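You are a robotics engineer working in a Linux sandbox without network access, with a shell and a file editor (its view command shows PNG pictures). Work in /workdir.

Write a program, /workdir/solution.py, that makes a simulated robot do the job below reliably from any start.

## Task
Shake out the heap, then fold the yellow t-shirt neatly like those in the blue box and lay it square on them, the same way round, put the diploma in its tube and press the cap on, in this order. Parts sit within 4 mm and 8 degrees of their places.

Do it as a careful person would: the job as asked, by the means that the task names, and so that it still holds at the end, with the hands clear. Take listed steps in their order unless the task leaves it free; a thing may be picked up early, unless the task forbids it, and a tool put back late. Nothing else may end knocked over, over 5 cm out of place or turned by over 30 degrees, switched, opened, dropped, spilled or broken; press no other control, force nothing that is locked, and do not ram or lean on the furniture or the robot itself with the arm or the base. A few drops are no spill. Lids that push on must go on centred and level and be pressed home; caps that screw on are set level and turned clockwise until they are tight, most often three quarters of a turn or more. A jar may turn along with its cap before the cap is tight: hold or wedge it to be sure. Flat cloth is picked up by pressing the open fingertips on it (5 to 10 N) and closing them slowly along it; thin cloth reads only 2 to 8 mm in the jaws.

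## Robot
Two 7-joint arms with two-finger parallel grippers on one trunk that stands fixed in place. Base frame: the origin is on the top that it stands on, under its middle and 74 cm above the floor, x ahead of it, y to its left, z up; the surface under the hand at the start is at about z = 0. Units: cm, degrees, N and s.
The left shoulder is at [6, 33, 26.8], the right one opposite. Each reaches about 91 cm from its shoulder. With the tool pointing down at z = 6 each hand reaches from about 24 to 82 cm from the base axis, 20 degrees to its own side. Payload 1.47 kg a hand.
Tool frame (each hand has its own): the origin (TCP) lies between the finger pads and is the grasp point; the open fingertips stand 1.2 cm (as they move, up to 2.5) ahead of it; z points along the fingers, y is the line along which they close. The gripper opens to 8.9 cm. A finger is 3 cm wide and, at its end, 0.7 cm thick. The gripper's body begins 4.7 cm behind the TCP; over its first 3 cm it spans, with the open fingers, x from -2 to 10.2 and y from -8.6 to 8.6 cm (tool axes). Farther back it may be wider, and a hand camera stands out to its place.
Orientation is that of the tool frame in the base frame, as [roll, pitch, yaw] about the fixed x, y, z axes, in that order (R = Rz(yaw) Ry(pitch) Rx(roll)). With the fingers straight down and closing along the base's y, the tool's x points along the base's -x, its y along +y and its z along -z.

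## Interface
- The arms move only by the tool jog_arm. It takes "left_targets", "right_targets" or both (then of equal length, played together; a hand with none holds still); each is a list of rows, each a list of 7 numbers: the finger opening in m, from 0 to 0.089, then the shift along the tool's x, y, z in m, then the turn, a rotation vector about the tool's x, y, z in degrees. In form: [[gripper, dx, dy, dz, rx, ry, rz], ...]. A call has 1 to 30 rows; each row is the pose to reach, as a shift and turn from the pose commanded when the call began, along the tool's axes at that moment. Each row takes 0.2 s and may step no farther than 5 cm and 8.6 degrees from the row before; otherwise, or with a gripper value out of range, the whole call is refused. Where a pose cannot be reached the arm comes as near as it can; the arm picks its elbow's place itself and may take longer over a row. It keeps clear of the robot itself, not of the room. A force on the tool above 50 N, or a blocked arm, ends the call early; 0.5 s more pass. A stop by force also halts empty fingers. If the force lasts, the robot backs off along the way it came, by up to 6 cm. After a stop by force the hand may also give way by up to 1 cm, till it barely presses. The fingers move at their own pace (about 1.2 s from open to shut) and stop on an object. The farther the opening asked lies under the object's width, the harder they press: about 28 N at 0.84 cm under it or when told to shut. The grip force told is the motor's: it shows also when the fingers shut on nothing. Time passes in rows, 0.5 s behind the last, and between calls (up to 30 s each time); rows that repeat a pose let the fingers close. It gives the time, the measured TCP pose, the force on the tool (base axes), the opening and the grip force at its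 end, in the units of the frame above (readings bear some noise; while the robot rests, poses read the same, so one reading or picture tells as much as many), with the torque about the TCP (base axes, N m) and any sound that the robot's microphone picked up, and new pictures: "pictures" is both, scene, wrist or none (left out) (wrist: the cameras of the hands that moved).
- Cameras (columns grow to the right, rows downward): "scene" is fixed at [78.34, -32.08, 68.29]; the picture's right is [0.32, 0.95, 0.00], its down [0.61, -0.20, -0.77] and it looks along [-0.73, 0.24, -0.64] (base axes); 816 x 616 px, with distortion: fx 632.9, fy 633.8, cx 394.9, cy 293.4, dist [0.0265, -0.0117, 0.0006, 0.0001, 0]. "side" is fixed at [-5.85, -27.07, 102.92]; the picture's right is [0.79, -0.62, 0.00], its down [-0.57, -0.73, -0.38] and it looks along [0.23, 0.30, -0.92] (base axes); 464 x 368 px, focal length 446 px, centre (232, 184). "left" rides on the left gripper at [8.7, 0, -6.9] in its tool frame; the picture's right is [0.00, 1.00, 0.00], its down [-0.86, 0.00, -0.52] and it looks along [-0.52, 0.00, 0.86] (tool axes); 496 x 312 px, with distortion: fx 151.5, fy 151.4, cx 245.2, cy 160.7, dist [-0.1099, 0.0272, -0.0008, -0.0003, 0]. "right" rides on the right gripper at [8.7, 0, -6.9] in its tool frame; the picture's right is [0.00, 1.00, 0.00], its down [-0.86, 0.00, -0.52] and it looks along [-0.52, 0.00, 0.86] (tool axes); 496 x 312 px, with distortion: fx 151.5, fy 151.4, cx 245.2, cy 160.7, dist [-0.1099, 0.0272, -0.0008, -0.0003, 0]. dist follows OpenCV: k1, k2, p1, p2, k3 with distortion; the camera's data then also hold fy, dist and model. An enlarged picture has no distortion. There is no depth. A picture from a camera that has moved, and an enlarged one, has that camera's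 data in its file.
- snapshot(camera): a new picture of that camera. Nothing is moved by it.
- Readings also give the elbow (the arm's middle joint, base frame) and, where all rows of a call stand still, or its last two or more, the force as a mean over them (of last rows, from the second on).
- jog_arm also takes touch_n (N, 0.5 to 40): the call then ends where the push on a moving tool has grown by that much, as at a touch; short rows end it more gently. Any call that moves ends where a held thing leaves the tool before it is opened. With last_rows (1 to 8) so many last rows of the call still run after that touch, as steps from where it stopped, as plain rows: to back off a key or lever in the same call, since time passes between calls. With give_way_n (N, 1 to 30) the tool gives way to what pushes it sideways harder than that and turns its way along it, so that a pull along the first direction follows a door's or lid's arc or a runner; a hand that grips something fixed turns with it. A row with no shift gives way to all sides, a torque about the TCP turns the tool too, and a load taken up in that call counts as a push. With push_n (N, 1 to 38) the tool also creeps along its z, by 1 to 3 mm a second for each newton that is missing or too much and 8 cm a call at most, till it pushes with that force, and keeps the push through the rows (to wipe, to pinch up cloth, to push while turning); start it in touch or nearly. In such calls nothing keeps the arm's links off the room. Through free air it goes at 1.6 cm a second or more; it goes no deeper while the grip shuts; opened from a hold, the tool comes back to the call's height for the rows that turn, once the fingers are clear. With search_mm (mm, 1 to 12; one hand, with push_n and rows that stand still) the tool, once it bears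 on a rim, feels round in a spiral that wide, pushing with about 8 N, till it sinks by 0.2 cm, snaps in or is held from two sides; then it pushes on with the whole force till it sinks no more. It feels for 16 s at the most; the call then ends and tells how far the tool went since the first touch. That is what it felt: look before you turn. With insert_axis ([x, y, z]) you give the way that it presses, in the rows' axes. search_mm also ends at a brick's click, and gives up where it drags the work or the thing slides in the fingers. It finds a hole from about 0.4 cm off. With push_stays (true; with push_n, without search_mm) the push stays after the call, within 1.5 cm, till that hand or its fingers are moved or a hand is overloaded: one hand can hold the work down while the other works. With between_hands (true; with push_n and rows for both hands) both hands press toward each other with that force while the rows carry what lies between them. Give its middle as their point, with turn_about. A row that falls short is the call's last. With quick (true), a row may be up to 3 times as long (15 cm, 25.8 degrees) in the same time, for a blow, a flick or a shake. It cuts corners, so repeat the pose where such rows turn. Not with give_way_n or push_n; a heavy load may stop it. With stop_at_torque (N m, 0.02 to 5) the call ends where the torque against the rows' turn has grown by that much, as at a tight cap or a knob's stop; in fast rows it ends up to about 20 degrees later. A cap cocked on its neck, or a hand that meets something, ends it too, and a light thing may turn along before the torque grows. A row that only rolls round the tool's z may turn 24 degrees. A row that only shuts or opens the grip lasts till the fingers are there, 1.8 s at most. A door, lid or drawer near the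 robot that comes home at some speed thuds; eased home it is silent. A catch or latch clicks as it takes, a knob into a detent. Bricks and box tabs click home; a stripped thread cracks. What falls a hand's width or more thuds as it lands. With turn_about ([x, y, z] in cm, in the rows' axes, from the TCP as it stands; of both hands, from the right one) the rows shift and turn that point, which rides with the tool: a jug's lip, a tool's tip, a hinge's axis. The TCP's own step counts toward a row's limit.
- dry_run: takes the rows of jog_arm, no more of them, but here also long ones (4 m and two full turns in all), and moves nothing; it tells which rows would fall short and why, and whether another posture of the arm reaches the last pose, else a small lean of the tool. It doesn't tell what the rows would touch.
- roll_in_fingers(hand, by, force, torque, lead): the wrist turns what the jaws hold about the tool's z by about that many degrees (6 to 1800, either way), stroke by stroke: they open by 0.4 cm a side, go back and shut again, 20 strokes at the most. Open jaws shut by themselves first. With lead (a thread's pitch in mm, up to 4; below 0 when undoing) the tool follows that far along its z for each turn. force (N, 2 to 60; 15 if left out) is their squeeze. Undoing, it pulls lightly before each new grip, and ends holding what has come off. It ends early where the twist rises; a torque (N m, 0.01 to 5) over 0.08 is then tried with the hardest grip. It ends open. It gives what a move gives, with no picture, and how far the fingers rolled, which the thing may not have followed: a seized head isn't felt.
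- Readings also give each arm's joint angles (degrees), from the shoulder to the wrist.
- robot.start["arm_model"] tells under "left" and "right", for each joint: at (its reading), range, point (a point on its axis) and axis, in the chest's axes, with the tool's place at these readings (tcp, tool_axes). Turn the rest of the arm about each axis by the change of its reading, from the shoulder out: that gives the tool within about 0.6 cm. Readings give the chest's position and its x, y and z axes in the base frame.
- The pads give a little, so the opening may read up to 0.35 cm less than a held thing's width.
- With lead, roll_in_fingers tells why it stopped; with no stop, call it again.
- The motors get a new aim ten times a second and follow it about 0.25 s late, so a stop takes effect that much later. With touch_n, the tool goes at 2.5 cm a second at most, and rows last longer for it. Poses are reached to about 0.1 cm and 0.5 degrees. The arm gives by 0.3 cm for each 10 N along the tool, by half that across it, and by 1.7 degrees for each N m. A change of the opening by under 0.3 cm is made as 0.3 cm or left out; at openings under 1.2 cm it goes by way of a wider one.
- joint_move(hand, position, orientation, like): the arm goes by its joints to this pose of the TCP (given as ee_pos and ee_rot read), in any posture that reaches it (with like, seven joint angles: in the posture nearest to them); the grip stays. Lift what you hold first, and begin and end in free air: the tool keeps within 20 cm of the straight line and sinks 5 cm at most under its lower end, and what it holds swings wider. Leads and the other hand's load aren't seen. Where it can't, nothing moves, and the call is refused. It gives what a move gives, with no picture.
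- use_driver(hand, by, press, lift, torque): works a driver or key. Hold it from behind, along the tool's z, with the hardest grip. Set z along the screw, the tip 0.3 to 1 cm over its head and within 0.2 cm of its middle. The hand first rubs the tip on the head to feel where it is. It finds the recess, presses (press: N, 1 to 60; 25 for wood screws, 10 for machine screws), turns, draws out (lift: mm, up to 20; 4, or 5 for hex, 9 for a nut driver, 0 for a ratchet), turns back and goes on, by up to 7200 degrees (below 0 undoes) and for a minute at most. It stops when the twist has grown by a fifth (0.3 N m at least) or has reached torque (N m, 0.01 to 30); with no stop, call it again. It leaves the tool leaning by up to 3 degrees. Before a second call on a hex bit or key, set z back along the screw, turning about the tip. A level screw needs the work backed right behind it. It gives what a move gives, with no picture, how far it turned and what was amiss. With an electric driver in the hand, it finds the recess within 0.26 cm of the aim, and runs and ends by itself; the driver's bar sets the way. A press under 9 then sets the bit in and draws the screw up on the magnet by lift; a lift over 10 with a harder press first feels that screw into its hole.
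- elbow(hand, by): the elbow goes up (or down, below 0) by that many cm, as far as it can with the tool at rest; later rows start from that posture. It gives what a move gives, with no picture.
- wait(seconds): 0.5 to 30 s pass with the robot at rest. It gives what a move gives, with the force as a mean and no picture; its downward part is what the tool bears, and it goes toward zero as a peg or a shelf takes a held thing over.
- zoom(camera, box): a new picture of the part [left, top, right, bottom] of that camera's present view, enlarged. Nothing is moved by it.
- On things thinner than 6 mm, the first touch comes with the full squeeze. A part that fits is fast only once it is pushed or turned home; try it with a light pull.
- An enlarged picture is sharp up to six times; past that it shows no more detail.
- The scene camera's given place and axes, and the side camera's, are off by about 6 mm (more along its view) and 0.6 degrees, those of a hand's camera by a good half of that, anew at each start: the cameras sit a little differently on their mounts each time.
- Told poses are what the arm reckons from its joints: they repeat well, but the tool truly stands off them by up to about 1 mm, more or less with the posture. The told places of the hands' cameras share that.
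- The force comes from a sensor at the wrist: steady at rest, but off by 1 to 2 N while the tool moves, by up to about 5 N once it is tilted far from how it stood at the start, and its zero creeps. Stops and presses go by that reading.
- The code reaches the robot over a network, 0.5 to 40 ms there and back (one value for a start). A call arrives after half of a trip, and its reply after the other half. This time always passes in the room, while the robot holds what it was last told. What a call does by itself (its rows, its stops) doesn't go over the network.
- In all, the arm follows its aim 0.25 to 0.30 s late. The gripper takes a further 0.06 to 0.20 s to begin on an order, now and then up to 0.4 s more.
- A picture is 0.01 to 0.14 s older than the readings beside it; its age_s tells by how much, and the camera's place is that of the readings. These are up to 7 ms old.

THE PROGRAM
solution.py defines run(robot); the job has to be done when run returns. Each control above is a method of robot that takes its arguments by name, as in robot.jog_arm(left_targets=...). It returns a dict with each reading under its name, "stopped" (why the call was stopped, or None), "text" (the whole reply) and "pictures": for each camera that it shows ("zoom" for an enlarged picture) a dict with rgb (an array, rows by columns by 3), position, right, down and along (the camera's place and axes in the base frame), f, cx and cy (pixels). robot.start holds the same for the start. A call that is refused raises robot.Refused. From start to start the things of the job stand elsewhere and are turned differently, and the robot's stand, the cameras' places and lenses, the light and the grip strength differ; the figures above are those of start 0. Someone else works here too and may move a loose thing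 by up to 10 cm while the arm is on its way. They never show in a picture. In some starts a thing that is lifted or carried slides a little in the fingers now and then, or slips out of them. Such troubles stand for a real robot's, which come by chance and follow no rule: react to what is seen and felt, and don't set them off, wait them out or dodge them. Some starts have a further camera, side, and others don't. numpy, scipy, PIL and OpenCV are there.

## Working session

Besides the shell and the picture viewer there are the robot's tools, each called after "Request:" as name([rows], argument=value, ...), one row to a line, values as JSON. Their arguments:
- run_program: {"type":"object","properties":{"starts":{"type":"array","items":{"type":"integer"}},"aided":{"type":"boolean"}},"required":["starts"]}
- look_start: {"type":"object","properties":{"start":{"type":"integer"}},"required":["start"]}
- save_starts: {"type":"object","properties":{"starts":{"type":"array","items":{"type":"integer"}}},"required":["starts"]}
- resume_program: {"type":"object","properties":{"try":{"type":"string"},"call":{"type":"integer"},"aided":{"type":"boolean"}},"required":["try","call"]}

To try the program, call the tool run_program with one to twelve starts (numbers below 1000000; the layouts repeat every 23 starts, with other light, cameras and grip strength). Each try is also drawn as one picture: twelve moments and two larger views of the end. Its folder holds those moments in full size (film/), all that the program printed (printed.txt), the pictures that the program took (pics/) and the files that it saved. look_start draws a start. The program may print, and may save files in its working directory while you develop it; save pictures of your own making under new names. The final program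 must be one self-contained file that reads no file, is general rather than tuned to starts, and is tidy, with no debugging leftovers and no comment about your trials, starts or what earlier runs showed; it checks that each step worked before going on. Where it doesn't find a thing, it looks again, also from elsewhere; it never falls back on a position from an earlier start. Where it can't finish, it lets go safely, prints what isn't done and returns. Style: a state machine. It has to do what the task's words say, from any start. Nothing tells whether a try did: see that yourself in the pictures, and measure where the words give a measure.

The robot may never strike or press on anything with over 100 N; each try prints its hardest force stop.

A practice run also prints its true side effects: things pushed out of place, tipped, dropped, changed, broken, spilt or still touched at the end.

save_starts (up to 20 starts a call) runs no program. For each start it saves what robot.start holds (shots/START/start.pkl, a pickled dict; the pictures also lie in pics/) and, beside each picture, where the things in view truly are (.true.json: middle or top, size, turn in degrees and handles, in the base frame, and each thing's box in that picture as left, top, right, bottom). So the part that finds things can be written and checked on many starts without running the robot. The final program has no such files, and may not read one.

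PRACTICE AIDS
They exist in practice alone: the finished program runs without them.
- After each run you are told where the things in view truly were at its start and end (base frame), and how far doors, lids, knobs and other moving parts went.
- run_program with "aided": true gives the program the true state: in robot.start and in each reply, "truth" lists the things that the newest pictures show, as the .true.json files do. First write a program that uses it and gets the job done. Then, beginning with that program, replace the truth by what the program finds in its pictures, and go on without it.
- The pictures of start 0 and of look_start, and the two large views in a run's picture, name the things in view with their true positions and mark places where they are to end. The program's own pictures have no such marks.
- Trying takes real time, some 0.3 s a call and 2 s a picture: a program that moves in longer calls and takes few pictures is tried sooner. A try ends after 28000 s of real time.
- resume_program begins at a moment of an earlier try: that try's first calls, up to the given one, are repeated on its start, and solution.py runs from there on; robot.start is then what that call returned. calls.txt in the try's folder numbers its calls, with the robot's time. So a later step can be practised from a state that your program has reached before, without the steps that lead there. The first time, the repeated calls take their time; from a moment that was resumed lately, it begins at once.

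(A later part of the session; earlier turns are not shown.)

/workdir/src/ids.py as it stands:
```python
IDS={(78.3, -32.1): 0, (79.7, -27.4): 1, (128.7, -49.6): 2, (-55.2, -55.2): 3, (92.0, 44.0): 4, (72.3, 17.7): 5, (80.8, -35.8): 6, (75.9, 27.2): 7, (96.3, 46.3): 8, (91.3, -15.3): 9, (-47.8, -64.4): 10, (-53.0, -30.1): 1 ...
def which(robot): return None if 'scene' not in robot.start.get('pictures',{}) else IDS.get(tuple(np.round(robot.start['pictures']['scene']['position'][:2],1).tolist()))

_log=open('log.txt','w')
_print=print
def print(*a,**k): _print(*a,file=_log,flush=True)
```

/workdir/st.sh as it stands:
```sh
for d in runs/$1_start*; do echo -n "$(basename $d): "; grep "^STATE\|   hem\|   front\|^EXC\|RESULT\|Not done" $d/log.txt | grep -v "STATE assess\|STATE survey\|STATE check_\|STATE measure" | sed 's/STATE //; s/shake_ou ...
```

```bash
cd /workdir; ls; sh st.sh 024 | cut -c1-260 | head -100
```

```text
carve.py
crop.py
dv.py
fake.py
fake2.py
fr.py
ft.sh
last.py
log.txt
meas.py
mk.sh
mont.py
nk.py
nk2.py
o.py
ov.py
pics
res.py
runs
seq.py
shots
show.py
sk.py
sm.py
solution.py
src
st.sh
start0
sub.py
t.py
t2.py
t3.py
t4.py
t5.py
t6.py
t7.py
t8.py
t_drop.py
t_face.py
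t_front.py
t_hem.py
t_map.py
t_out.py
t_rec.py
t_rev.py
t_st.py
t_tube.py
tab.py
tr.py
v
024_start20: h28,2.47,290 SO f1.0,39 h5,0.54,735 SP FF FN stack [-0.3,-0.8,0.9,16.8,21.8,1.2,0.7,0.7,-3.1] ID EXC,ID:,FORCED,drop ID EXC,ID:,the,diploma,cannot,be,made,out ID CAP turn_cap turn_cap turn_cap EXC,turn_cap:,no,clear,way,for,the,arms turn_cap turn_

024_start21: h29,2.41,305 SO f-1.0,40 h-176,1.08,624 SP h-87,0.58,1427 SO f1.0,31 h5,1.2,835 SP h-88,0.61,1246 SP EXC,SP:,stopped,in,row,3,(right,hand):,the,held,thing,left,the,tool;,t FF h-239,1.61,907 SO f-1.0,40 EXC,RuntimeError('DEV,end'),[('_keep',1708)] 

024_start22: h29,2.45,296 SO f1.0,39 h3,0.5,735 SP FF FN stack [-0.0,-0.5,0.2,16.9,21.9,1.0,-0.7,-0.4,-2.9] ID EXC,ID:,FORCED,drop ID CAP EXC,CAP:,FORCED,drop turn_cap CAP EXC,RuntimeError('end'),[('CAP',1691)] 

024_start23: h12,2.84,287 SO f-1.0,40 h-182,0.51,720 SP FF FN stack [-0.0,-0.3,1.3,17.8,22.5,1.1,-0.3,-0.8,-3.2] ID EXC,ID:,FORCED,drop ID CAP turn_cap turn_cap turn_cap turn_cap EXC,RuntimeError('DEV,end'),[('_keep',1708)] 

024_start25: h29,2.34,311 SO f1.0,38 h4,0.67,789 SP FF FN stack [-0.4,-0.8,3.8,18.1,23.0,2.0,1.4,0.9,-3.6] pat_in [-0.4,-0.8,3.7,18.1,22.9,1.8,1.3,0.8,-3.6] pat_in [-0.4,-0.8,3.6,18.1,22.9,1.8,1.1,0.8,-3.6] pat_in [-0.4,-0.8,3.7,18.1,22.9,1.8,1.3,0.8,-3.7] ID 

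024_start26: h28,2.55,285 SO f1.0,39 h5,0.38,712 SP FF FN stack [-0.6,-0.1,-3.6,18.3,22.6,3.1,2.1,2.1,-2.7] pat_in [-0.1,-0.3,-4.2,17.9,22.6,2.0,2.2,1.9,-2.7] pat_in [0.0,-0.3,-5.0,17.9,22.6,1.9,1.9,1.9,-2.7] pat_in [-0.7,-0.7,-2.2,17.9,22.6,2.6,2.1,1.9,-2.7] 

024_start32: h28,2.55,283 SO f1.0,40 h1,0.39,727 SP FF FN stack [-0.5,-0.2,-1.7,17.3,21.8,1.2,0.7,-0.0,-2.9] ID EXC,ID:,FORCED,drop ID EXC,ID:,no,clear,way,for,the,arms ID CAP turn_cap turn_cap turn_cap turn_cap EXC,turn_cap:,no,clear,way,for,the,arms turn_cap

024_start33: h25,2.87,276 SO f-1.0,37 h-171,1.41,678 SP h-90,0.79,1142 SO f-1.0,32 h-174,0.31,744 SP FF FN stack EXC,RuntimeError('DEV,end'),[('_keep',1708)] 

024_start35: h28,2.49,290 SO f1.0,39 h3,0.34,711 SP FF FN stack [0.1,-0.3,-1.2,16.7,22.1,0.9,0.6,0.6,-2.7] ID EXC,ID:,FORCED,drop ID ID CAP EXC,CAP:,stopped,in,row,7,(right,hand):,the,force,on,the,tool,passed,i turn_cap CAP EXC,RuntimeError('end'),[('CAP',1691

024_start37: h29,2.51,286 SO f1.0,38 h8,0.54,726 SP FF FN stack [0.3,-0.4,0.6,17.3,22.0,1.0,0.6,0.6,-3.0] ID EXC,ID:,FORCED,drop ID EXC,ID:,the,diploma,cannot,be,made,out ID CAP turn_cap turn_cap turn_cap turn_cap turn_cap CAP EXC,RuntimeError('end'),[('CAP',1

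024_start38: h23,2.87,283 SO f-1.0,39 h-184,0.4,729 SP FF FN stack [0.1,-0.3,0.7,17.1,22.3,1.0,0.2,0.2,-3.1] ID EXC,ID:,FORCED,drop ID ID CAP EXC,CAP:,FORCED,drop EXC,RuntimeError('DEV,end'),[('_keep',1708)] 

024_start39: h28,2.59,283 SO f1.0,41 h-2,0.35,699 SP FF FN stack [-0.2,0.4,-2.1,17.1,22.1,1.6,-1.6,-1.6,-3.2] pat_in [-0.2,0.4,-2.1,17.1,21.9,1.4,-1.6,-1.6,-3.1] pat_in [-0.3,0.3,-2.1,17.1,22.0,1.4,-1.6,-1.6,-3.1] pat_in [-0.2,0.3,-1.9,17.1,21.9,1.3,-1.7,-1.7,
```

```bash
cd /workdir; cat mk.sh; wc -l src/* 2>/dev/null; ls src
```

```text
cat src/a_motion.py src/b_hands.py $(ls src/c_*.py 2>/dev/null) src/ids.py src/dev.py $(for f in "$@"; do echo src/$f.py; done) > solution.py; date
   228 src/a_motion.py
   387 src/b_hands.py
   165 src/c_see.py
   167 src/c_shirt.py
   640 src/d_job.py
    30 src/dev.py
    45 src/dev2.py
    18 src/e1.py
    24 src/e2.py
    46 src/e3.py
    15 src/e4.py
    37 src/e5.py
    16 src/e6.py
    37 src/e7.py
    23 src/e8.py
     6 src/ids.py
    29 src/kin0.py
    61 src/lib0.py
    17 src/lib1.py
     2 src/nocloth.py
   317 src/old_job1.py
   369 src/old_job2.py
   397 src/old_job3.py
   408 src/old_job4.py
   506 src/old_job5.py
   526 src/old_job6.py
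   582 src/old_job7.py
   573 src/old_job8.py
   593 src/old_job9.py
   142 src/old_see9.txt
   118 src/old_shirt.py
   172 src/old_shirt8.txt
    14 src/x2.py
    41 src/x_drop.py
    57 src/x_rig.py
  6808 total
a_motion.py
b_hands.py
c_see.py
c_shirt.py
d_job.py
dev.py
dev2.py
e1.py
e2.py
e3.py
e4.py
e5.py
e6.py
e7.py
e8.py
ids.py
kin0.py
lib0.py
lib1.py
nocloth.py
old_job1.py
old_job2.py
old_job3.py
old_job4.py
old_job5.py
old_job6.py
old_job7.py
old_job8.py
old_job9.py
old_see9.txt
old_shirt.py
old_shirt8.txt
x2.py
x_drop.py
x_rig.py
```

```bash
cd /workdir; cat src/a_motion.py
```

```text
import collections
import itertools
from dataclasses import dataclass, replace

import cv2
import numpy as np
from scipy import ndimage
from scipy.spatial.transform import Rotation

HANDS = ("left", "right")
OPEN = 8.9
FINGERTIP = 2.4
UP = np.array([0.0, 0.0, 1.0])
CAMERA_IN_TOOL = np.array([8.7, 0.0, -6.9])


class Trouble(Exception):
    """A step did not go as planned."""


# ---------------------------------------------------------------- geometry

def heading(degrees):
    a = np.radians(degrees)
    return np.array([np.cos(a), np.sin(a), 0.0])


def azimuth(v):
    return float(np.degrees(np.arctan2(v[1], v[0])))


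def wrap(degrees):
    return (degrees + 180.0) % 360.0 - 180.0


def at(p, z):
    return np.array([p[0], p[1], z], float)


def norm(v):
    return float(np.linalg.norm(v))


def turn(axis, degrees):
    return Rotation.from_rotvec(np.radians(degrees) * np.asarray(axis, float)).as_matrix()


def lean(toward, degrees):
    """The rotation that tips an upright hand's body toward a compass direction."""
    return turn(heading(toward + 90.0), degrees)


def upright(camera_side):
    """Fingers straight down, with the hand's camera toward a compass direction."""
    return turn(UP, camera_side) @ np.diag([1.0, -1.0, -1.0])


def frames(poses):
    """TCP places and tool axes of poses (fingertip x, y, z, camera side, lean x, lean y, opening)."""
    tilt = Rotation.from_rotvec(np.c_[-poses[:, 5], poses[:, 4], np.zeros(len(poses))], degrees=True)
    R = (tilt * Rotation.from_rotvec(np.outer(poses[:, 3], UP), degrees=True)).as_matrix() * [1, -1, -1]
    return poses[:, :3] - FINGERTIP * R[:, :, 2], R


def other(hand):
    return HANDS[hand == "left"]


@dataclass
class Frame:
    """A place on the table with a direction, up, which on a shirt points from the hem to the collar."""
    origin: np.ndarray
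    angle: float

    @property
    def up(self):
        return heading(self.angle)

    @property
    def across(self):
        return heading(self.angle - 90)

    def __call__(self, across, up, z=0.0):
        return at(self.origin, z) + np.multiply.outer(across, self.across) + np.multiply.outer(up, self.up)

    def local(self, points):
        return (points - self.origin) @ self.across, (points - self.origin) @ self.up

    def turned(self, degrees):
        return Frame(self.origin, wrap(self.angle + degrees))


# ---------------------------------------------------------------- arm model

# Balls that cover the right arm standing straight up: joint, place from the shoulder, radius.
ARM_BALLS = np.array([
    (0, 0, 0, 0, 5.5), (0, 0, 0, -8, 5), (0, 0, 0, -15, 5), (0, 0, 0, -22, 5.3),
    (1, 0, 8, 0, 5.5), (1, 0, 8, 7, 5), (1, 0, 5, 13, 5), (1, 0, 0, 16, 5),
    (2, 0, -1, 22, 5), (2, 5.2, -7, 29.3, 5.2), (3, 5.2, 0.5, 29.3, 5.4),
    (3, 0, 0, 35, 5), (3, -2.5, 0, 41, 4.6), (3, -2.5, 0, 46, 4.6), (4, -2.5, -1, 51, 4.6),
    (4, -2.5, -6, 57, 4), (4, -2.5, -6, 63.5, 4.2), (5, -2.5, 0, 63.5, 4.2),
    (5, -10.1, 0, 63, 4.8), (5, -10.1, 0, 68, 4.2), (5, -10.1, 0, 73, 4.2)])
# Balls that cover the hand, in tool axes: place, radius, and how each follows the opening.
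HAND_BALLS = np.array([
    (0, 2.3, -6.3, 3.6, 0), (0, -2.3, -6.3, 3.6, 0), (0, 1.9, -11, 4.1, 0), (0, -1.9, -11, 4.1, 0),
    (0, 0, -16.5, 5.3, 0), (9.2, 0, -7.8, 2.4, 0), (5.5, 0, -10, 1.8, 0), (-3.6, 0, -10, 2.9, 0),
    (0, 3.8, -4.7, 2.0, 0.33), (0, -3.8, -4.7, 2.0, -0.33), (0, 0.8, -1.5, 1.7, 0.5), (0, -0.8, -1.5, 1.7, -0.5)])
RADII = np.r_[ARM_BALLS[:, 4], HAND_BALLS[:, 3]]
ROOT, WRIST = slice(0, 8), slice(15, None)
# The robot's own camera post.
POST = np.array([(0, 0, 3, 4.8), (3.5, 0, 10.5, 3.2), (-2, 0, 10.5, 3.5), (-7, 0, 11, 4), (-12, 0, 78, 9)]
                + [(2.5 - 0.26 * z, 0, z, 2.6) for z in range(15, 70, 4)], float)
# The arms keep out of these boxes (low corner, high corner) beyond the table's left edge.
KEEP_OUT = np.array([[(-99, 43, -99), (23, 99, 32)], [(-99, 45, -99), (-7.5, 99, 60)],
                     [(-99, 45, -99), (23, 99, 42)], [(-99, 53, -99), (23, 99, 60)]], float)


def jacobian(tcp, points, axes):
    return np.concatenate([np.cross(axes, tcp[:, None] - points) / 30, axes], 2)


class Arm:
    """Kinematics of one arm; every method works on a batch of postures (radians)."""

    def __init__(self, start, hand):
        model = start["arm_model"][hand]
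        origin, axes = np.array(start["chest position"]), np.array(start["chest axes"])
        self.limits = np.radians(model["range"])
        self.points = np.array(model["point"]) @ axes + origin
        self.axes = np.array(model["axis"]) @ axes
        self.axes /= np.linalg.norm(self.axes, axis=1, keepdims=True)
        self.tcp = np.array(model["tcp"]) @ axes + origin
        self.tool = (np.array(model["tool_axes"]) @ axes).T
        self.tcp, self.tool, self.points, self.axes = (v[0] for v in self.forward(-np.radians([model["at"]]))[:4])
        self.base = self.points[0]
        self.mirror = np.sign(self.axes[0, 2])

    def forward(self, q):
        """Tool place and axes, joint points and axes, and each link's turn and shift."""
        K = np.cross(np.eye(3), self.axes[:, None])
        steps = np.eye(3) + np.sin(q)[..., None, None] * K + (1 - np.cos(q))[..., None, None] * (K @ K)
        R, t = np.eye(3)[None], np.zeros((len(q), 3))
        points, turns, shifts = [], [], []
        for i in range(7):
            points.append(R @ self.points[i] + t)
            R = R @ steps[:, i]
            t = points[-1] - R @ self.points[i]
            turns.append(R)
            shifts.append(t)
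        turns = np.stack(turns, 1)
        axes = np.einsum("njab,jb->nja", turns, self.axes)
        return R @ self.tcp + t, R @ self.tool, np.stack(points, 1), axes, turns, np.stack(shifts, 1)

    def follow(self, q, p, R, rounds=2):
        """The postures that jogging from q to the poses ends in, and by how much they miss (cm)."""
        for i in range(rounds + 1):
            tcp, tool, points, axes = self.forward(q)[:4]
            error = np.c_[(p - tcp) / 30, Rotation.from_matrix(R @ tool.transpose(0, 2, 1)).as_rotvec()]
            if i == rounds:
                return q, 30 * np.linalg.norm(error, axis=1)
            J = jacobian(tcp, points, axes)
            dq = (J @ np.linalg.solve(J.transpose(0, 2, 1) @ J + 3e-4 * np.eye(6), error[..., None]))[..., 0]
            dq *= 0.4 / np.maximum(0.4, np.abs(dq).max(1, keepdims=True))
            q = np.clip(q + dq, self.limits[:, 0] + 0.05, self.limits[:, 1] - 0.05)

    def plain(self, p, R):
        """Postures with the elbow up for the poses, and by how much they miss (cm)."""
        wrist = p - 25 * R[:, :, 2] - self.base
        bearing = np.arctan2(wrist[:, 1], wrist[:, 0])
        side = R[:, :, 0] + R[:, :, 2] * R[:, 2:, 0] / (1.001 - R[:, 2:, 2])
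        q = np.tile(np.radians([0.0, 0, 0, 110, 0, 70, 0]), (len(p), 1))
        q[:, 0] = self.mirror * bearing
        q[:, 6] = self.mirror * np.radians(wrap(np.degrees(bearing - np.arctan2(side[:, 1], side[:, 0]))))
        return self.follow(q, p, R, rounds=9)

    def elbow_up(self, q):
        """The postures after their elbows have gone up with the tool at rest, and how far they rose."""
        p, R, before = self.forward(q)[:3]
        for _ in range(8):
            tcp, _, points, axes = self.forward(q)[:4]
            free = np.linalg.svd(jacobian(tcp, points, axes))[0][:, :, -1]
            slope = (np.cross(axes[:, :3], points[:, 3:4] - points[:, :3])[..., 2] * free[:, :3]).sum(1, keepdims=True)
            if np.abs(slope).max() < 2:
                break
            q = self.follow(q + np.sign(slope) * np.clip(0.12 * (np.abs(slope) - 1.5), 0, 0.22) * free, p, R, 1)[0]
        return q, points[:, 3, 2] - before[:, 3, 2]

    def sweep(self, q, first, last, steps, things):
        """Jogs between poses: the end postures and, for each step, the arm's balls and its margins (cm)."""
        balls, margins = [], []
        stride = np.linalg.norm((last - first) * [4, 4, 4, 0.4, 1.7, 1.7, 0], axis=1) / steps + 3
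        for share in np.arange(1, steps + 1) / steps:
            before, (q, miss) = q, self.follow(q, *frames(first + share * (last - first)))
            swing = np.degrees(np.abs(q - before)[:, :4].max(1)) / stride
            balls.append(self.balls(q, last[0, 6]).astype(np.float32))
            margins.append(np.c_[clearance(balls[-1], things), 3.3 - 3 * miss, 4.5 - 2 * swing, self.spare(q) / 6])
        return q, np.stack(balls, 1), np.stack(margins, 1)

    def spare(self, q):
        """How many degrees the postures stay from the joints' limits and from a stretched elbow."""
        margins = np.degrees(np.abs(q[..., None] - self.limits)).min(2)
        margins[:, 3] = np.minimum(np.degrees(q[:, 3]) - 35, margins[:, 3] + 7)
        return margins.min(1)

    def balls(self, q, opening):
        tcp, tool, _, _, turns, shifts = self.forward(q)
        joint = ARM_BALLS[:, 0].astype(int)
        rest = self.base + ARM_BALLS[:, 1:4] * [1, self.mirror, 1]
        hand = HAND_BALLS[:, :3] + np.outer(HAND_BALLS[:, 4], [0, opening, 0])
        return np.concatenate([np.einsum("njab,jb->nja", turns[:, joint], rest) + shifts[:, joint],
                               np.einsum("nab,jb->nja", tool, hand) + tcp[:, None]], 1)


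def gaps(a, ra, b, rb):
    """The least gap between two sets of balls, for each member of the batch."""
    square = (a * a).sum(-1)[..., None] + (b * b).sum(-1)[..., None, :] - 2 * a @ np.swapaxes(b, -1, -2)
    return (np.sqrt(np.maximum(square, 0)) - ra[:, None] - rb).min((-1, -2))


def clearance(balls, things):
    """How far an arm stays from the post, the given things, the keep-out boxes, the table and itself."""
    moving, radii = balls[..., 4:, :], RADII[4:]
    fixed = np.r_[POST, things]
    outside = np.maximum(KEEP_OUT[:, 0] - moving[..., None, :], moving[..., None, :] - KEEP_OUT[:, 1])
    return np.c_[gaps(moving, radii, fixed[:, :3], fixed[:, 3]),
                 (np.linalg.norm(np.maximum(outside, 0), axis=-1).min(-1) - radii).min(-1),
                 (moving[..., :-2, 2] - radii[:-2]).min(-1) + 1.5,
                 gaps(balls[..., WRIST, :], RADII[WRIST], balls[..., ROOT, :], RADII[ROOT])]
```

```bash
cd /workdir; cat src/b_hands.py
```

```text
# ---------------------------------------------------------------- moving the hands

@dataclass
class Goal:
    """Where the lowest point of the fingertips is to go, and how freely the hand may stand there."""
    tip: np.ndarray
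    opening: float = None
    sides: tuple = ()       # compass directions that the hand's camera side may take
    spin: float = 0.0       # without sides: the turn since the goal before
    play: float = 0.0       # how far the hand may be turned off that
    tilt: tuple = (0, 0)    # the wished lean of the hand's body
    give: float = 36.0      # how far the lean may differ from that
    level: float = 0.0      # how much it matters that both fingertips are equally high
    square: bool = False    # the hand may lean only in ways that keep them so
    poise: float = 0.8      # how much it matters that the elbow is up
    drift: float = 0.0      # how far the hands of this leg may shift together
    steady: bool = False    # the hand keeps the turn and lean that it has

    def poses(self, turns, opening):
        """The poses for camera sides and leans, and how much the fingertips' slant counts against each."""
        poses = np.c_[np.tile(self.tip, (len(turns), 1)), turns, np.full(len(turns), opening)]
        if self.square:
            sides = np.c_[np.cos(np.radians(poses[:, 3])), np.sin(np.radians(poses[:, 3]))]
            poses[:, 4:6] = sides * (sides * poses[:, 4:6]).sum(1, keepdims=True)
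        R = frames(poses)[1]
        poses[:, 2] += np.abs(R[:, 2, :2]) @ [1.5, opening / 2 + 0.6]
        return poses, 10 * self.level * R[:, 2, 1]


@dataclass
class Waypoint:
    pose: np.ndarray
    side: float
    elbow_first: bool = False


@dataclass
class Branch:
    """One hand's way so far in a search."""
    q: np.ndarray
    way: list
    cost: float = 0.0
    room: float = 99.0
    balls: np.ndarray = None


DEBUG_PLAN = __import__('os').environ.get('DP')  # DEV
# The gap between the right arm's foot and the camera post, by which that hand gets behind the robot.
GATE = np.array([4.0, -14.0, 33.0])
# Where both arms have the most room.
MIDDLE = np.array([27.0, 0.0, 28.0])
LEANS = np.array([(0, 0)] + [r * heading(a)[:2] for r in (0.45, 1.0) for a in range(0, 360, 45)])


def pair(middle, direction, half, **freedom):
    """A leg for both hands, the left one in a direction from their middle."""
    return {h: Goal(middle + s * half * heading(direction), **freedom) for h, s in zip(HANDS, (1, -1))}


def row_count(changes, shift, angle):
    """How many rows some changes of pose take, at so many cm and degrees a row."""
    return 1 + int(max(max((norm(d[:3]) + 0.045 * norm(d[4:6])) / shift, (abs(d[3]) + norm(d[4:6])) / angle) for d in changes))


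def crowding(room):
    return 2 * np.maximum(0, 3 - room) ** 2 + 60 * np.maximum(0, 1 - room)


class Hands:
    """Plans and plays the motions of both hands and keeps the newest readings."""

    def __init__(self, robot):
        self.robot = robot
        self.last = robot.start
        self.arms = {hand: Arm(robot.start, hand) for hand in HANDS}
        self.opening = {hand: min(OPEN, self.width(hand)) for hand in HANDS}
        self.side = dict.fromkeys(HANDS, 0.0)
        self.things = np.zeros((0, 4))
        self.trail = []

    def width(self, hand):
        return self.last[hand + "_width"]

    def joints(self, hand):
        return np.radians(self.last[hand + "_joint angles"])

    def frame(self, hand):
        return (np.array(self.last[hand + "_ee_pos"], float),
                Rotation.from_euler("xyz", self.last[hand + "_ee_rot"], degrees=True).as_matrix())

    def pose(self, hand):
        p, R = self.frame(hand)
        toward, angle = azimuth(-R[:, 2]), np.degrees(np.arctan2(norm(R[:2, 2]), -R[2, 2]))
        side = self.side[hand] + wrap(azimuth(lean(toward, -angle) @ R[:, 0]) - self.side[hand])
        return np.r_[p + FINGERTIP * R[:, 2], side, angle * heading(toward)[:2], self.opening[hand]]

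    def tip(self, hand):
        return self.pose(hand)[:3]

    def choices(self, hand, branch, goal):
        """The poses that meet a goal, with the camera side that each stands for and its cost."""
        arm, before = self.arms[hand], branch.way[-1].pose
        twist = -arm.mirror * np.degrees(branch.q[6]) - wrap(azimuth(goal.tip - arm.base) - azimuth(before[:3] - arm.base))
        sides = [before[3] + wrap(twist + side - before[3]) - twist for side in goal.sides] or [branch.way[-1].side + goal.spin]
        opening = before[6] if goal.opening is None else goal.opening
        found = []
        for side, off in itertools.product(sides, (0, -0.5, 0.5, -1, 1) if goal.play else (0,)):
            yaw = side + off * goal.play
            for share in (LEANS if goal.give else LEANS[:1]) @ turn(UP, yaw)[:2, :2].T:
                found.append((yaw, *(goal.tilt[:2] + goal.give * share), side, 3 * off ** 2 + 4 * share @ share))
        found = np.array([(*before[3:6], branch.way[-1].side, 0)] if goal.steady else found)
        poses, slant = goal.poses(found[:, :3], opening)
        return poses, found[:, 3], found[:, 4] + (((poses - before)[:, 3:6] / [130, 45, 45]) ** 2).sum(1) + slant ** 2

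    def extend(self, hand, branches, goal, steps):
        """For each branch, its best few continuations to the goal, with the elbow as it is or raised first."""
        arm = self.arms[hand]
        if goal is None:
            return [[replace(b, way=b.way + b.way[-1:], balls=arm.balls(b.q[None], b.way[-1].pose[6]))] for b in branches]
        batches = []
        for i, (branch, raised, sag) in enumerate(zip(branches, *arm.elbow_up(np.array([b.q for b in branches])))):
            poses, sides, cost = self.choices(hand, branch, goal)
            for lift, q, extra in [(False, branch.q, goal.poise * sag), (True, raised, 2.0)][:1 + (goal.poise * sag > 1.2)]:
                batches.append((poses, sides, cost + extra,
                                *(np.repeat([v], len(poses), 0) for v in (i, lift, q, branch.way[-1].pose))))
        poses, sides, cost, parent, lift, q, first = map(np.concatenate, zip(*batches))
        q, balls, margins = arm.sweep(q, first, poses, steps, self.things)
        room = margins.min((1, 2))
        cost = cost + crowding(room)
        grown = []
        for i, b in enumerate(branches):
            best = [k for side in np.unique(sides[parent == i])
                    for k in sorted(np.flatnonzero((parent == i) & (sides == side)), key=cost.__getitem__)[:14]]
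            grown.append([Branch(q[k], b.way + [Waypoint(poses[k], sides[k], lift[k])], b.cost + cost[k],
                                 min(b.room, room[k]), balls[k]) for k in best])
        return grown

    def search(self, legs, least):
        """Rough waypoints through the legs ({hand: Goal} each), or None if all leave less than the least room."""
        beam = [(0.0, 99.0, *(Branch(self.joints(h), [Waypoint(self.pose(h), self.pose(h)[3])]) for h in HANDS))]
        for leg in legs:
            far = max(max(norm(leg[h].tip - b.way[-1].pose[:3]), abs(leg[h].spin) / 5, 30 * bool(leg[h].sides))
                      for h, b in zip(HANDS, beam[0][2:]) if h in leg)
            steps, grown = int(np.clip(far / 4 + 1, 3, 12)), []
            for i, hand in enumerate(HANDS):
                distinct = {id(state[2 + i]): state[2 + i] for state in beam}
                grown.append(dict(zip(distinct, self.extend(hand, list(distinct.values()), leg.get(hand), steps))))
            kinds = {}
            for shared, room, left, right in beam:
                lefts, rights = grown[0][id(left)], grown[1][id(right)]
                a, b = (np.array([branch.balls for branch in group], np.float32) for group in (lefts, rights))
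                apart = gaps(a[:, None], RADII, b[None], RADII).min(-1)
                for (i, j), cost in np.ndenumerate(shared + crowding(apart)):
                    state = cost, min(room, apart[i, j], lefts[i].room, rights[j].room), lefts[i], rights[j]
                    if state[1] > least:
                        kinds.setdefault(tuple(round(b.way[-1].side) for b in state[2:]), []).append(state)
            beam = [state for states in kinds.values()
                    for state in sorted(states, key=self.total)[:max(1, 6 // len(kinds))]]
            beam = sorted(beam, key=self.total)[:8]
            if not beam:
                if DEBUG_PLAN: print('      dead', {h: np.round(g.tip, 1).tolist() for h, g in leg.items()})  # DEV
                return None
            if DEBUG_PLAN: print('      leg', *[(np.round(b.way[-1].pose).astype(int).tolist(), np.degrees(b.q).round().astype(int).tolist(), round(float(b.room),1), why(self.arms[h], b.q, b.way[-1].pose[6], self.things)) for h, b in zip(HANDS, beam[0][2:]) if h in leg], round(beam[0][1],1))  # DEV
        return [{h: b.way[i + 1] for h, b in zip(HANDS, beam[0][2:]) if h in leg} for i, leg in enumerate(legs)]

    def rehearse(self, legs, way, changes):
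        """Tries a batch of changes (per leg: a shift, then turn and lean of each hand): poses, shortfalls and room."""
        count = len(changes)
        q = {h: np.tile(self.joints(h), (count, 1)) for h in HANDS}
        now = {h: self.pose(h) for h in HANDS}
        balls = {h: self.arms[h].balls(q[h], now[h][6])[:, None] for h in HANDS}
        planned, poses, margins, costs = dict(now), [], [], []
        for leg, points, change in zip(legs, way, changes.reshape(count, -1, 3, 3).swapaxes(0, 1)):
            balls = {h: b[:, -1:] for h, b in balls.items()}
            steps = row_count([point.pose - planned[h] for h, point in points.items()], 4, 14) + 1
            planned.update((h, point.pose) for h, point in points.items())
            for h, point in points.items():
                goal, first = leg[h], now[h]
                freedom = np.array([goal.play, goal.give, goal.give]) + 1e-9
                turns = point.pose[3:6] + freedom * change[:, 1 + HANDS.index(h)]
                now[h], slant = goal.poses(np.broadcast_to(first[..., 3:6], turns.shape) if goal.steady else turns, point.pose[6])
                now[h][:, :3] += goal.drift * change[:, 0] * [1, 1, 0.4]
                q[h] = self.arms[h].elbow_up(q[h])[0] if point.elbow_first else q[h]
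                q[h], balls[h], margin = self.arms[h].sweep(q[h], first, now[h], steps, self.things)
                used = np.c_[change[:, 0], (now[h][:, 3:6] - [point.side, *goal.tilt[:2]]) / np.maximum(freedom, 1)]
                margins.append(margin.reshape(count, -1))
                costs += [used * (1 + 0.5 * used ** 4), 0.5 * slant[:, None]]
            margins.append(gaps(balls["left"], RADII, balls["right"], RADII))
            poses.append({h: now[h] for h in points})
        margins = np.hstack(margins)
        return poses, np.hstack([np.maximum(0, 2.8 - margins) + 2 * np.maximum(0, 1.8 - margins), *costs]), margins.min(1)

    def ease(self, legs, way):
        """Works a tight way loose within its goals' freedom: the new waypoints and their room."""
        change = np.zeros(9 * len(legs))
        unit = np.eye(len(change))
        (poses, _, room), best = self.rehearse(legs, way, change[None]), 0
        for _ in range(8):
            if room[best] > 2:
                break
            errors = self.rehearse(legs, way, np.r_[[change], change + 0.03 * unit])[1]
            slopes = (errors[1:] - errors[0]) / 0.03
            steps = [np.linalg.solve(slopes @ slopes.T + damping * unit, slopes @ errors[0]) for damping in 4.0 ** np.arange(7)]
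            poses, after, room = self.rehearse(legs, way, change - steps)
            best = np.linalg.norm(after, axis=1).argmin()
            change = change - steps[best]
            if DEBUG_PLAN: print('      ease', norm(after[best]), room[best])  # DEV
            if norm(after[best]) > 0.96 * norm(errors[0]):
                break
        return [{h: replace(point, pose=new[h][best]) for h, point in points.items()} for points, new in zip(way, poses)], room[best]

    def plan(self, routes):
        """Waypoints for the first of the routes (lists of legs) that has ample room, or else the roomiest."""
        best, room = None, 0.4
        for tried, legs in enumerate(routes):
            way = self.search(legs, room - 4)
            way, found = self.ease(legs, way) if way else (None, 0)
            if found > room:
                best, room = way, found
            if room > max(0.8, 1.7 - 0.2 * tried):
                break
        self.info = f"<{tried} {room:.1f}>"  # DEV
        if best is None:
            print("   refused", [{h[0]: np.round(g.tip).tolist() for h, g in leg.items()} for leg in legs[:4]])  # DEV
            raise Trouble("no clear way for the arms")
        return best

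    def revise(self, legs, way):
        """The rest of a planned way, adapted to the postures that the arms have truly come to."""
        way, room = self.ease(legs, way)
        fresh = room < 1.5 and self.search(legs, room - 4)
        fresh, found = self.ease(legs, fresh) if fresh else (way, room)
        self.info = f"<0 {room:.1f}><1 {found:.1f}>"  # DEV
        return fresh if found > room else way

    def ways_out(self, leg, inward):
        """The legs that take low hands up and a share of the way inward, and through the gate as a leg needs it."""
        tips = {h: self.tip(h) for h in HANDS}
        if tips["left"][0] < -6 and tips["left"][1] < 6:
            legs = [{"left": Goal(np.array([tips["left"][0], GATE[1] - 4, 19]), play=40, tilt=(60, 0), give=22),
                     "right": Goal(at(tips["right"] + [-3, 3, 0], 24), play=20)},
                    {"left": Goal(GATE + [6, 0, -7], play=30, tilt=(50, 0), give=22)}]
        else:
            rise = {h: Goal(at(tip + inward * (tip[0] > -6) * (MIDDLE - tip), 13), max(5, self.opening[h]), play=20, drift=3,
                            tilt=0.5 * self.pose(h)[4:6] + 8 * heading(azimuth(tip - self.arms[h].base))[:2])
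                    for h, tip in tips.items() if tip[2] < 9.5}
            legs = [rise] if rise else []
        if "right" in leg and (tips["right"][0] < -6) != (leg["right"].tip[0] < -6):
            legs.append({"right": Goal(GATE, sides=(100,), play=30)})
        return legs, {**tips, **{h: goal.tip for leg in legs for h, goal in leg.items()}}

    def routes_to(self, leg, count=10):
        """Routes through free air to a leg: up and straight there at first, then by ever wider detours."""
        start, tips = self.ways_out(leg, 0.2)
        yield [*start, leg]
        if len(leg) == 2:
            yield from ([*start, *self.circling(tips, leg, early), leg] for early in (False, True))
        dice = np.random.default_rng(0)
        for width, inward in zip(np.linspace(6, 18, count - 1), itertools.cycle((0.2, 0, 0.4))):
            (start, tips), via = self.ways_out(leg, inward), {}
            for h, goal in leg.items():
                away = heading(azimuth(tips[h] - tips[other(h)]) + dice.uniform(-80, 80))
                place = tips[h] + dice.uniform(0, 1) * (goal.tip - tips[h]) + dice.uniform(0.3, 1) * width * away
                via[h] = Goal(at(place, max(place[2], 21)), sides=goal.sides if dice.random() < 0.5 else (), play=60, drift=6)
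            yield [*start, via, leg]

    @staticmethod
    def circling(tips, leg, turn_early):
        """Legs on which the hands go round each other, well apart, to above a leg's goals."""
        ends = np.array([[tips[h] for h in HANDS], [leg[h].tip for h in HANDS]])
        first, last = (wrap(azimuth(left - right) - 90) + 90 for left, right in ends)
        legs = []
        for share in np.linspace(0.15, 0.85, 2 + int(abs(last - first) / 70)):
            middle = 0.6 * np.average(ends.mean(1), 0, [1 - share, share]) + 0.4 * MIDDLE
            legs.append(pair(at(middle, max(middle[2], 24)), first + share * (last - first), 14, play=50, drift=8))
        for hand, goal in legs[0 if turn_early else -1].items():
            goal.sides = leg[hand].sides
        return legs

    @staticmethod
    def total(state):
        return state[0] + state[2].cost + state[3].cost

    def move(self, *legs, pace=4.5, **options):
        """Goes through waypoints and checks that the hands arrive; tells whether a touch ended it."""
        for way, tolerance in ((legs, 1.2), (legs[-1:], 2.0)):
            if self.follow(way, pace, **options):
                return True
            if all(norm(self.tip(h) - point.pose[:3]) < tolerance for h, point in legs[-1].items()):
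                return False
        raise Trouble("a hand fell short of its goal")

    def follow(self, legs, pace, **options):
        """Jogs through waypoints, no faster than pace (cm a row)."""
        now = {hand: self.pose(hand) for hand in HANDS if any(hand in leg for leg in legs)}
        tracks = {hand: [] for hand in now}
        for leg in legs:
            for hand in (hand for hand in leg if leg[hand].elbow_first):
                if self.play(tracks, **options):
                    return True
                tracks = {hand: [] for hand in now}
                self.last = self.robot.elbow(hand=hand, by=30)
                self.note([hand])  # DEV
            steps = {hand: (leg[hand].pose if hand in leg else pose) - pose for hand, pose in now.items()}
            rows = row_count(steps.values(), pace, 8.3)
            for hand, step in steps.items():
                tracks[hand] += [now[hand] + step * np.r_[[row / rows] * 6, 1] for row in range(1, rows + 1)]
                now[hand] = tracks[hand][-1]
        return self.play(tracks, **options)

    def go(self, *legs, **options):
        return self.move(*self.plan([legs]), **options)

    def play(self, tracks, **options):
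        """Jogs through one pose a row; tells whether an asked-for touch ended it."""
        length = max(map(len, tracks.values()), default=0)
        most = 20 if length and any(np.ptp(np.array(track)[:, 3]) > 140 for track in tracks.values()) else 30
        for first in range(0, length, most):
            targets = {}
            for hand, track in tracks.items():
                poses = np.array(track[first:first + most])
                (p, R), (places, turns) = self.frame(hand), frames(poses)
                targets[hand + "_targets"] = np.c_[np.clip(poses[:, 6] / 100, 0, 0.089), (places - p) @ R / 100,
                                                   Rotation.from_matrix(R.T @ turns).as_rotvec(degrees=True)].tolist()
                self.side[hand], self.opening[hand] = poses[-1, [3, 6]]
            self.last = self.robot.jog_arm(**targets, pictures="none", **options)
            rows = [{h: track[i] for h, track in tracks.items()} for i in range(first, min(length, first + most))]
            behind = [sum(norm(pose[:3] - self.tip(h)) for h, pose in row.items()) for row in rows]
            self.trail += rows[:np.argmin(behind) + 1]
            self.note({h: t[first:first + most][-1] for h, t in tracks.items()})  # DEV
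            if self.last["stopped"]:
                if "as was asked" in self.last["stopped"] or "search_mm" in options:
                    return True
                raise Trouble(self.last["stopped"])
        return False

    def grip(self, hands, opening, after=0):
        """Sets the fingers with the hands at rest."""
        self.play({h: [np.r_[self.pose(h)[:6], opening]] * (1 + after) for h in hands})

    def rest(self):
        self.last = self.robot.wait(seconds=0.5)

    def holding(self):
        return [h for h in HANDS if self.width(h) > self.opening[h] + 0.14]

    def put_back(self, down_to=0.0):
        """Takes whatever is held back along the way that it came, to where it first reached a height."""
        rows = list(itertools.dropwhile(lambda row: max(pose[2] for pose in row.values()) < down_to, self.trail))
        if rows and self.holding():
            self.follow([{h: Waypoint(np.r_[pose[:6], self.opening[h]], 0) for h, pose in row.items()} for row in rows[::2][::-1]], 3)
            del self.trail[[row is rows[0] for row in self.trail].index(True):]

    def open_up(self):
        """Opens the fingers and lifts low hands straight up."""
        self.play({h: [np.r_[self.pose(h)[:6], min(OPEN, self.width(h) + 2.5)]] for h in HANDS})
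        low = {h: Waypoint(self.pose(h) + np.r_[5 * UP, 0, 0, 0, 0], 0) for h in HANDS if self.tip(h)[2] < 20}
        self.follow([low] if low else [], 2)

    def limber_up(self, left_place):
        """Takes both hands by their joints to free air in front, ending with the elbows up."""
        for hand, poses in (("left", [(*left_place, -30), (40, 14, 36, -60), (42, 24, 36, 0)]),
                            ("right", [(30, -20, 32, 30), (34, -30, 36, 90), (38, -26, 38, -60)])):
            if self.tip(hand)[2] > 20:
                any(self.repose(hand, np.r_[pose, 0, 0, OPEN]) for pose in poses)

    def settle(self, left_place):
        """Gives the arms their plain postures back, with the left hand at a place."""
        for hand, pose in zip(HANDS, (np.r_[left_place, -30, 0, 0, OPEN], self.pose("right"))):
            if np.abs(self.arms[hand].plain(*frames(pose[None]))[0] - self.joints(hand))[0, :4].max() > 0.35:
                self.repose(hand, pose)

    def repose(self, hand, pose):
        """Goes by the joints to a pose, ending with the elbow up; tells whether the arm found a way."""
        p, R = frames(pose[None])
        try:
            self.last = self.robot.joint_move(
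                hand=hand, position=p[0].tolist(), like=np.degrees(self.arms[hand].plain(p, R)[0][0]).tolist(),
                orientation=Rotation.from_matrix(R[0]).as_euler("xyz", degrees=True).tolist())
        except self.robot.Refused:
            return False
        self.note([hand])  # DEV
        if self.last["stopped"]:
            raise Trouble(self.last["stopped"])
        return True
```

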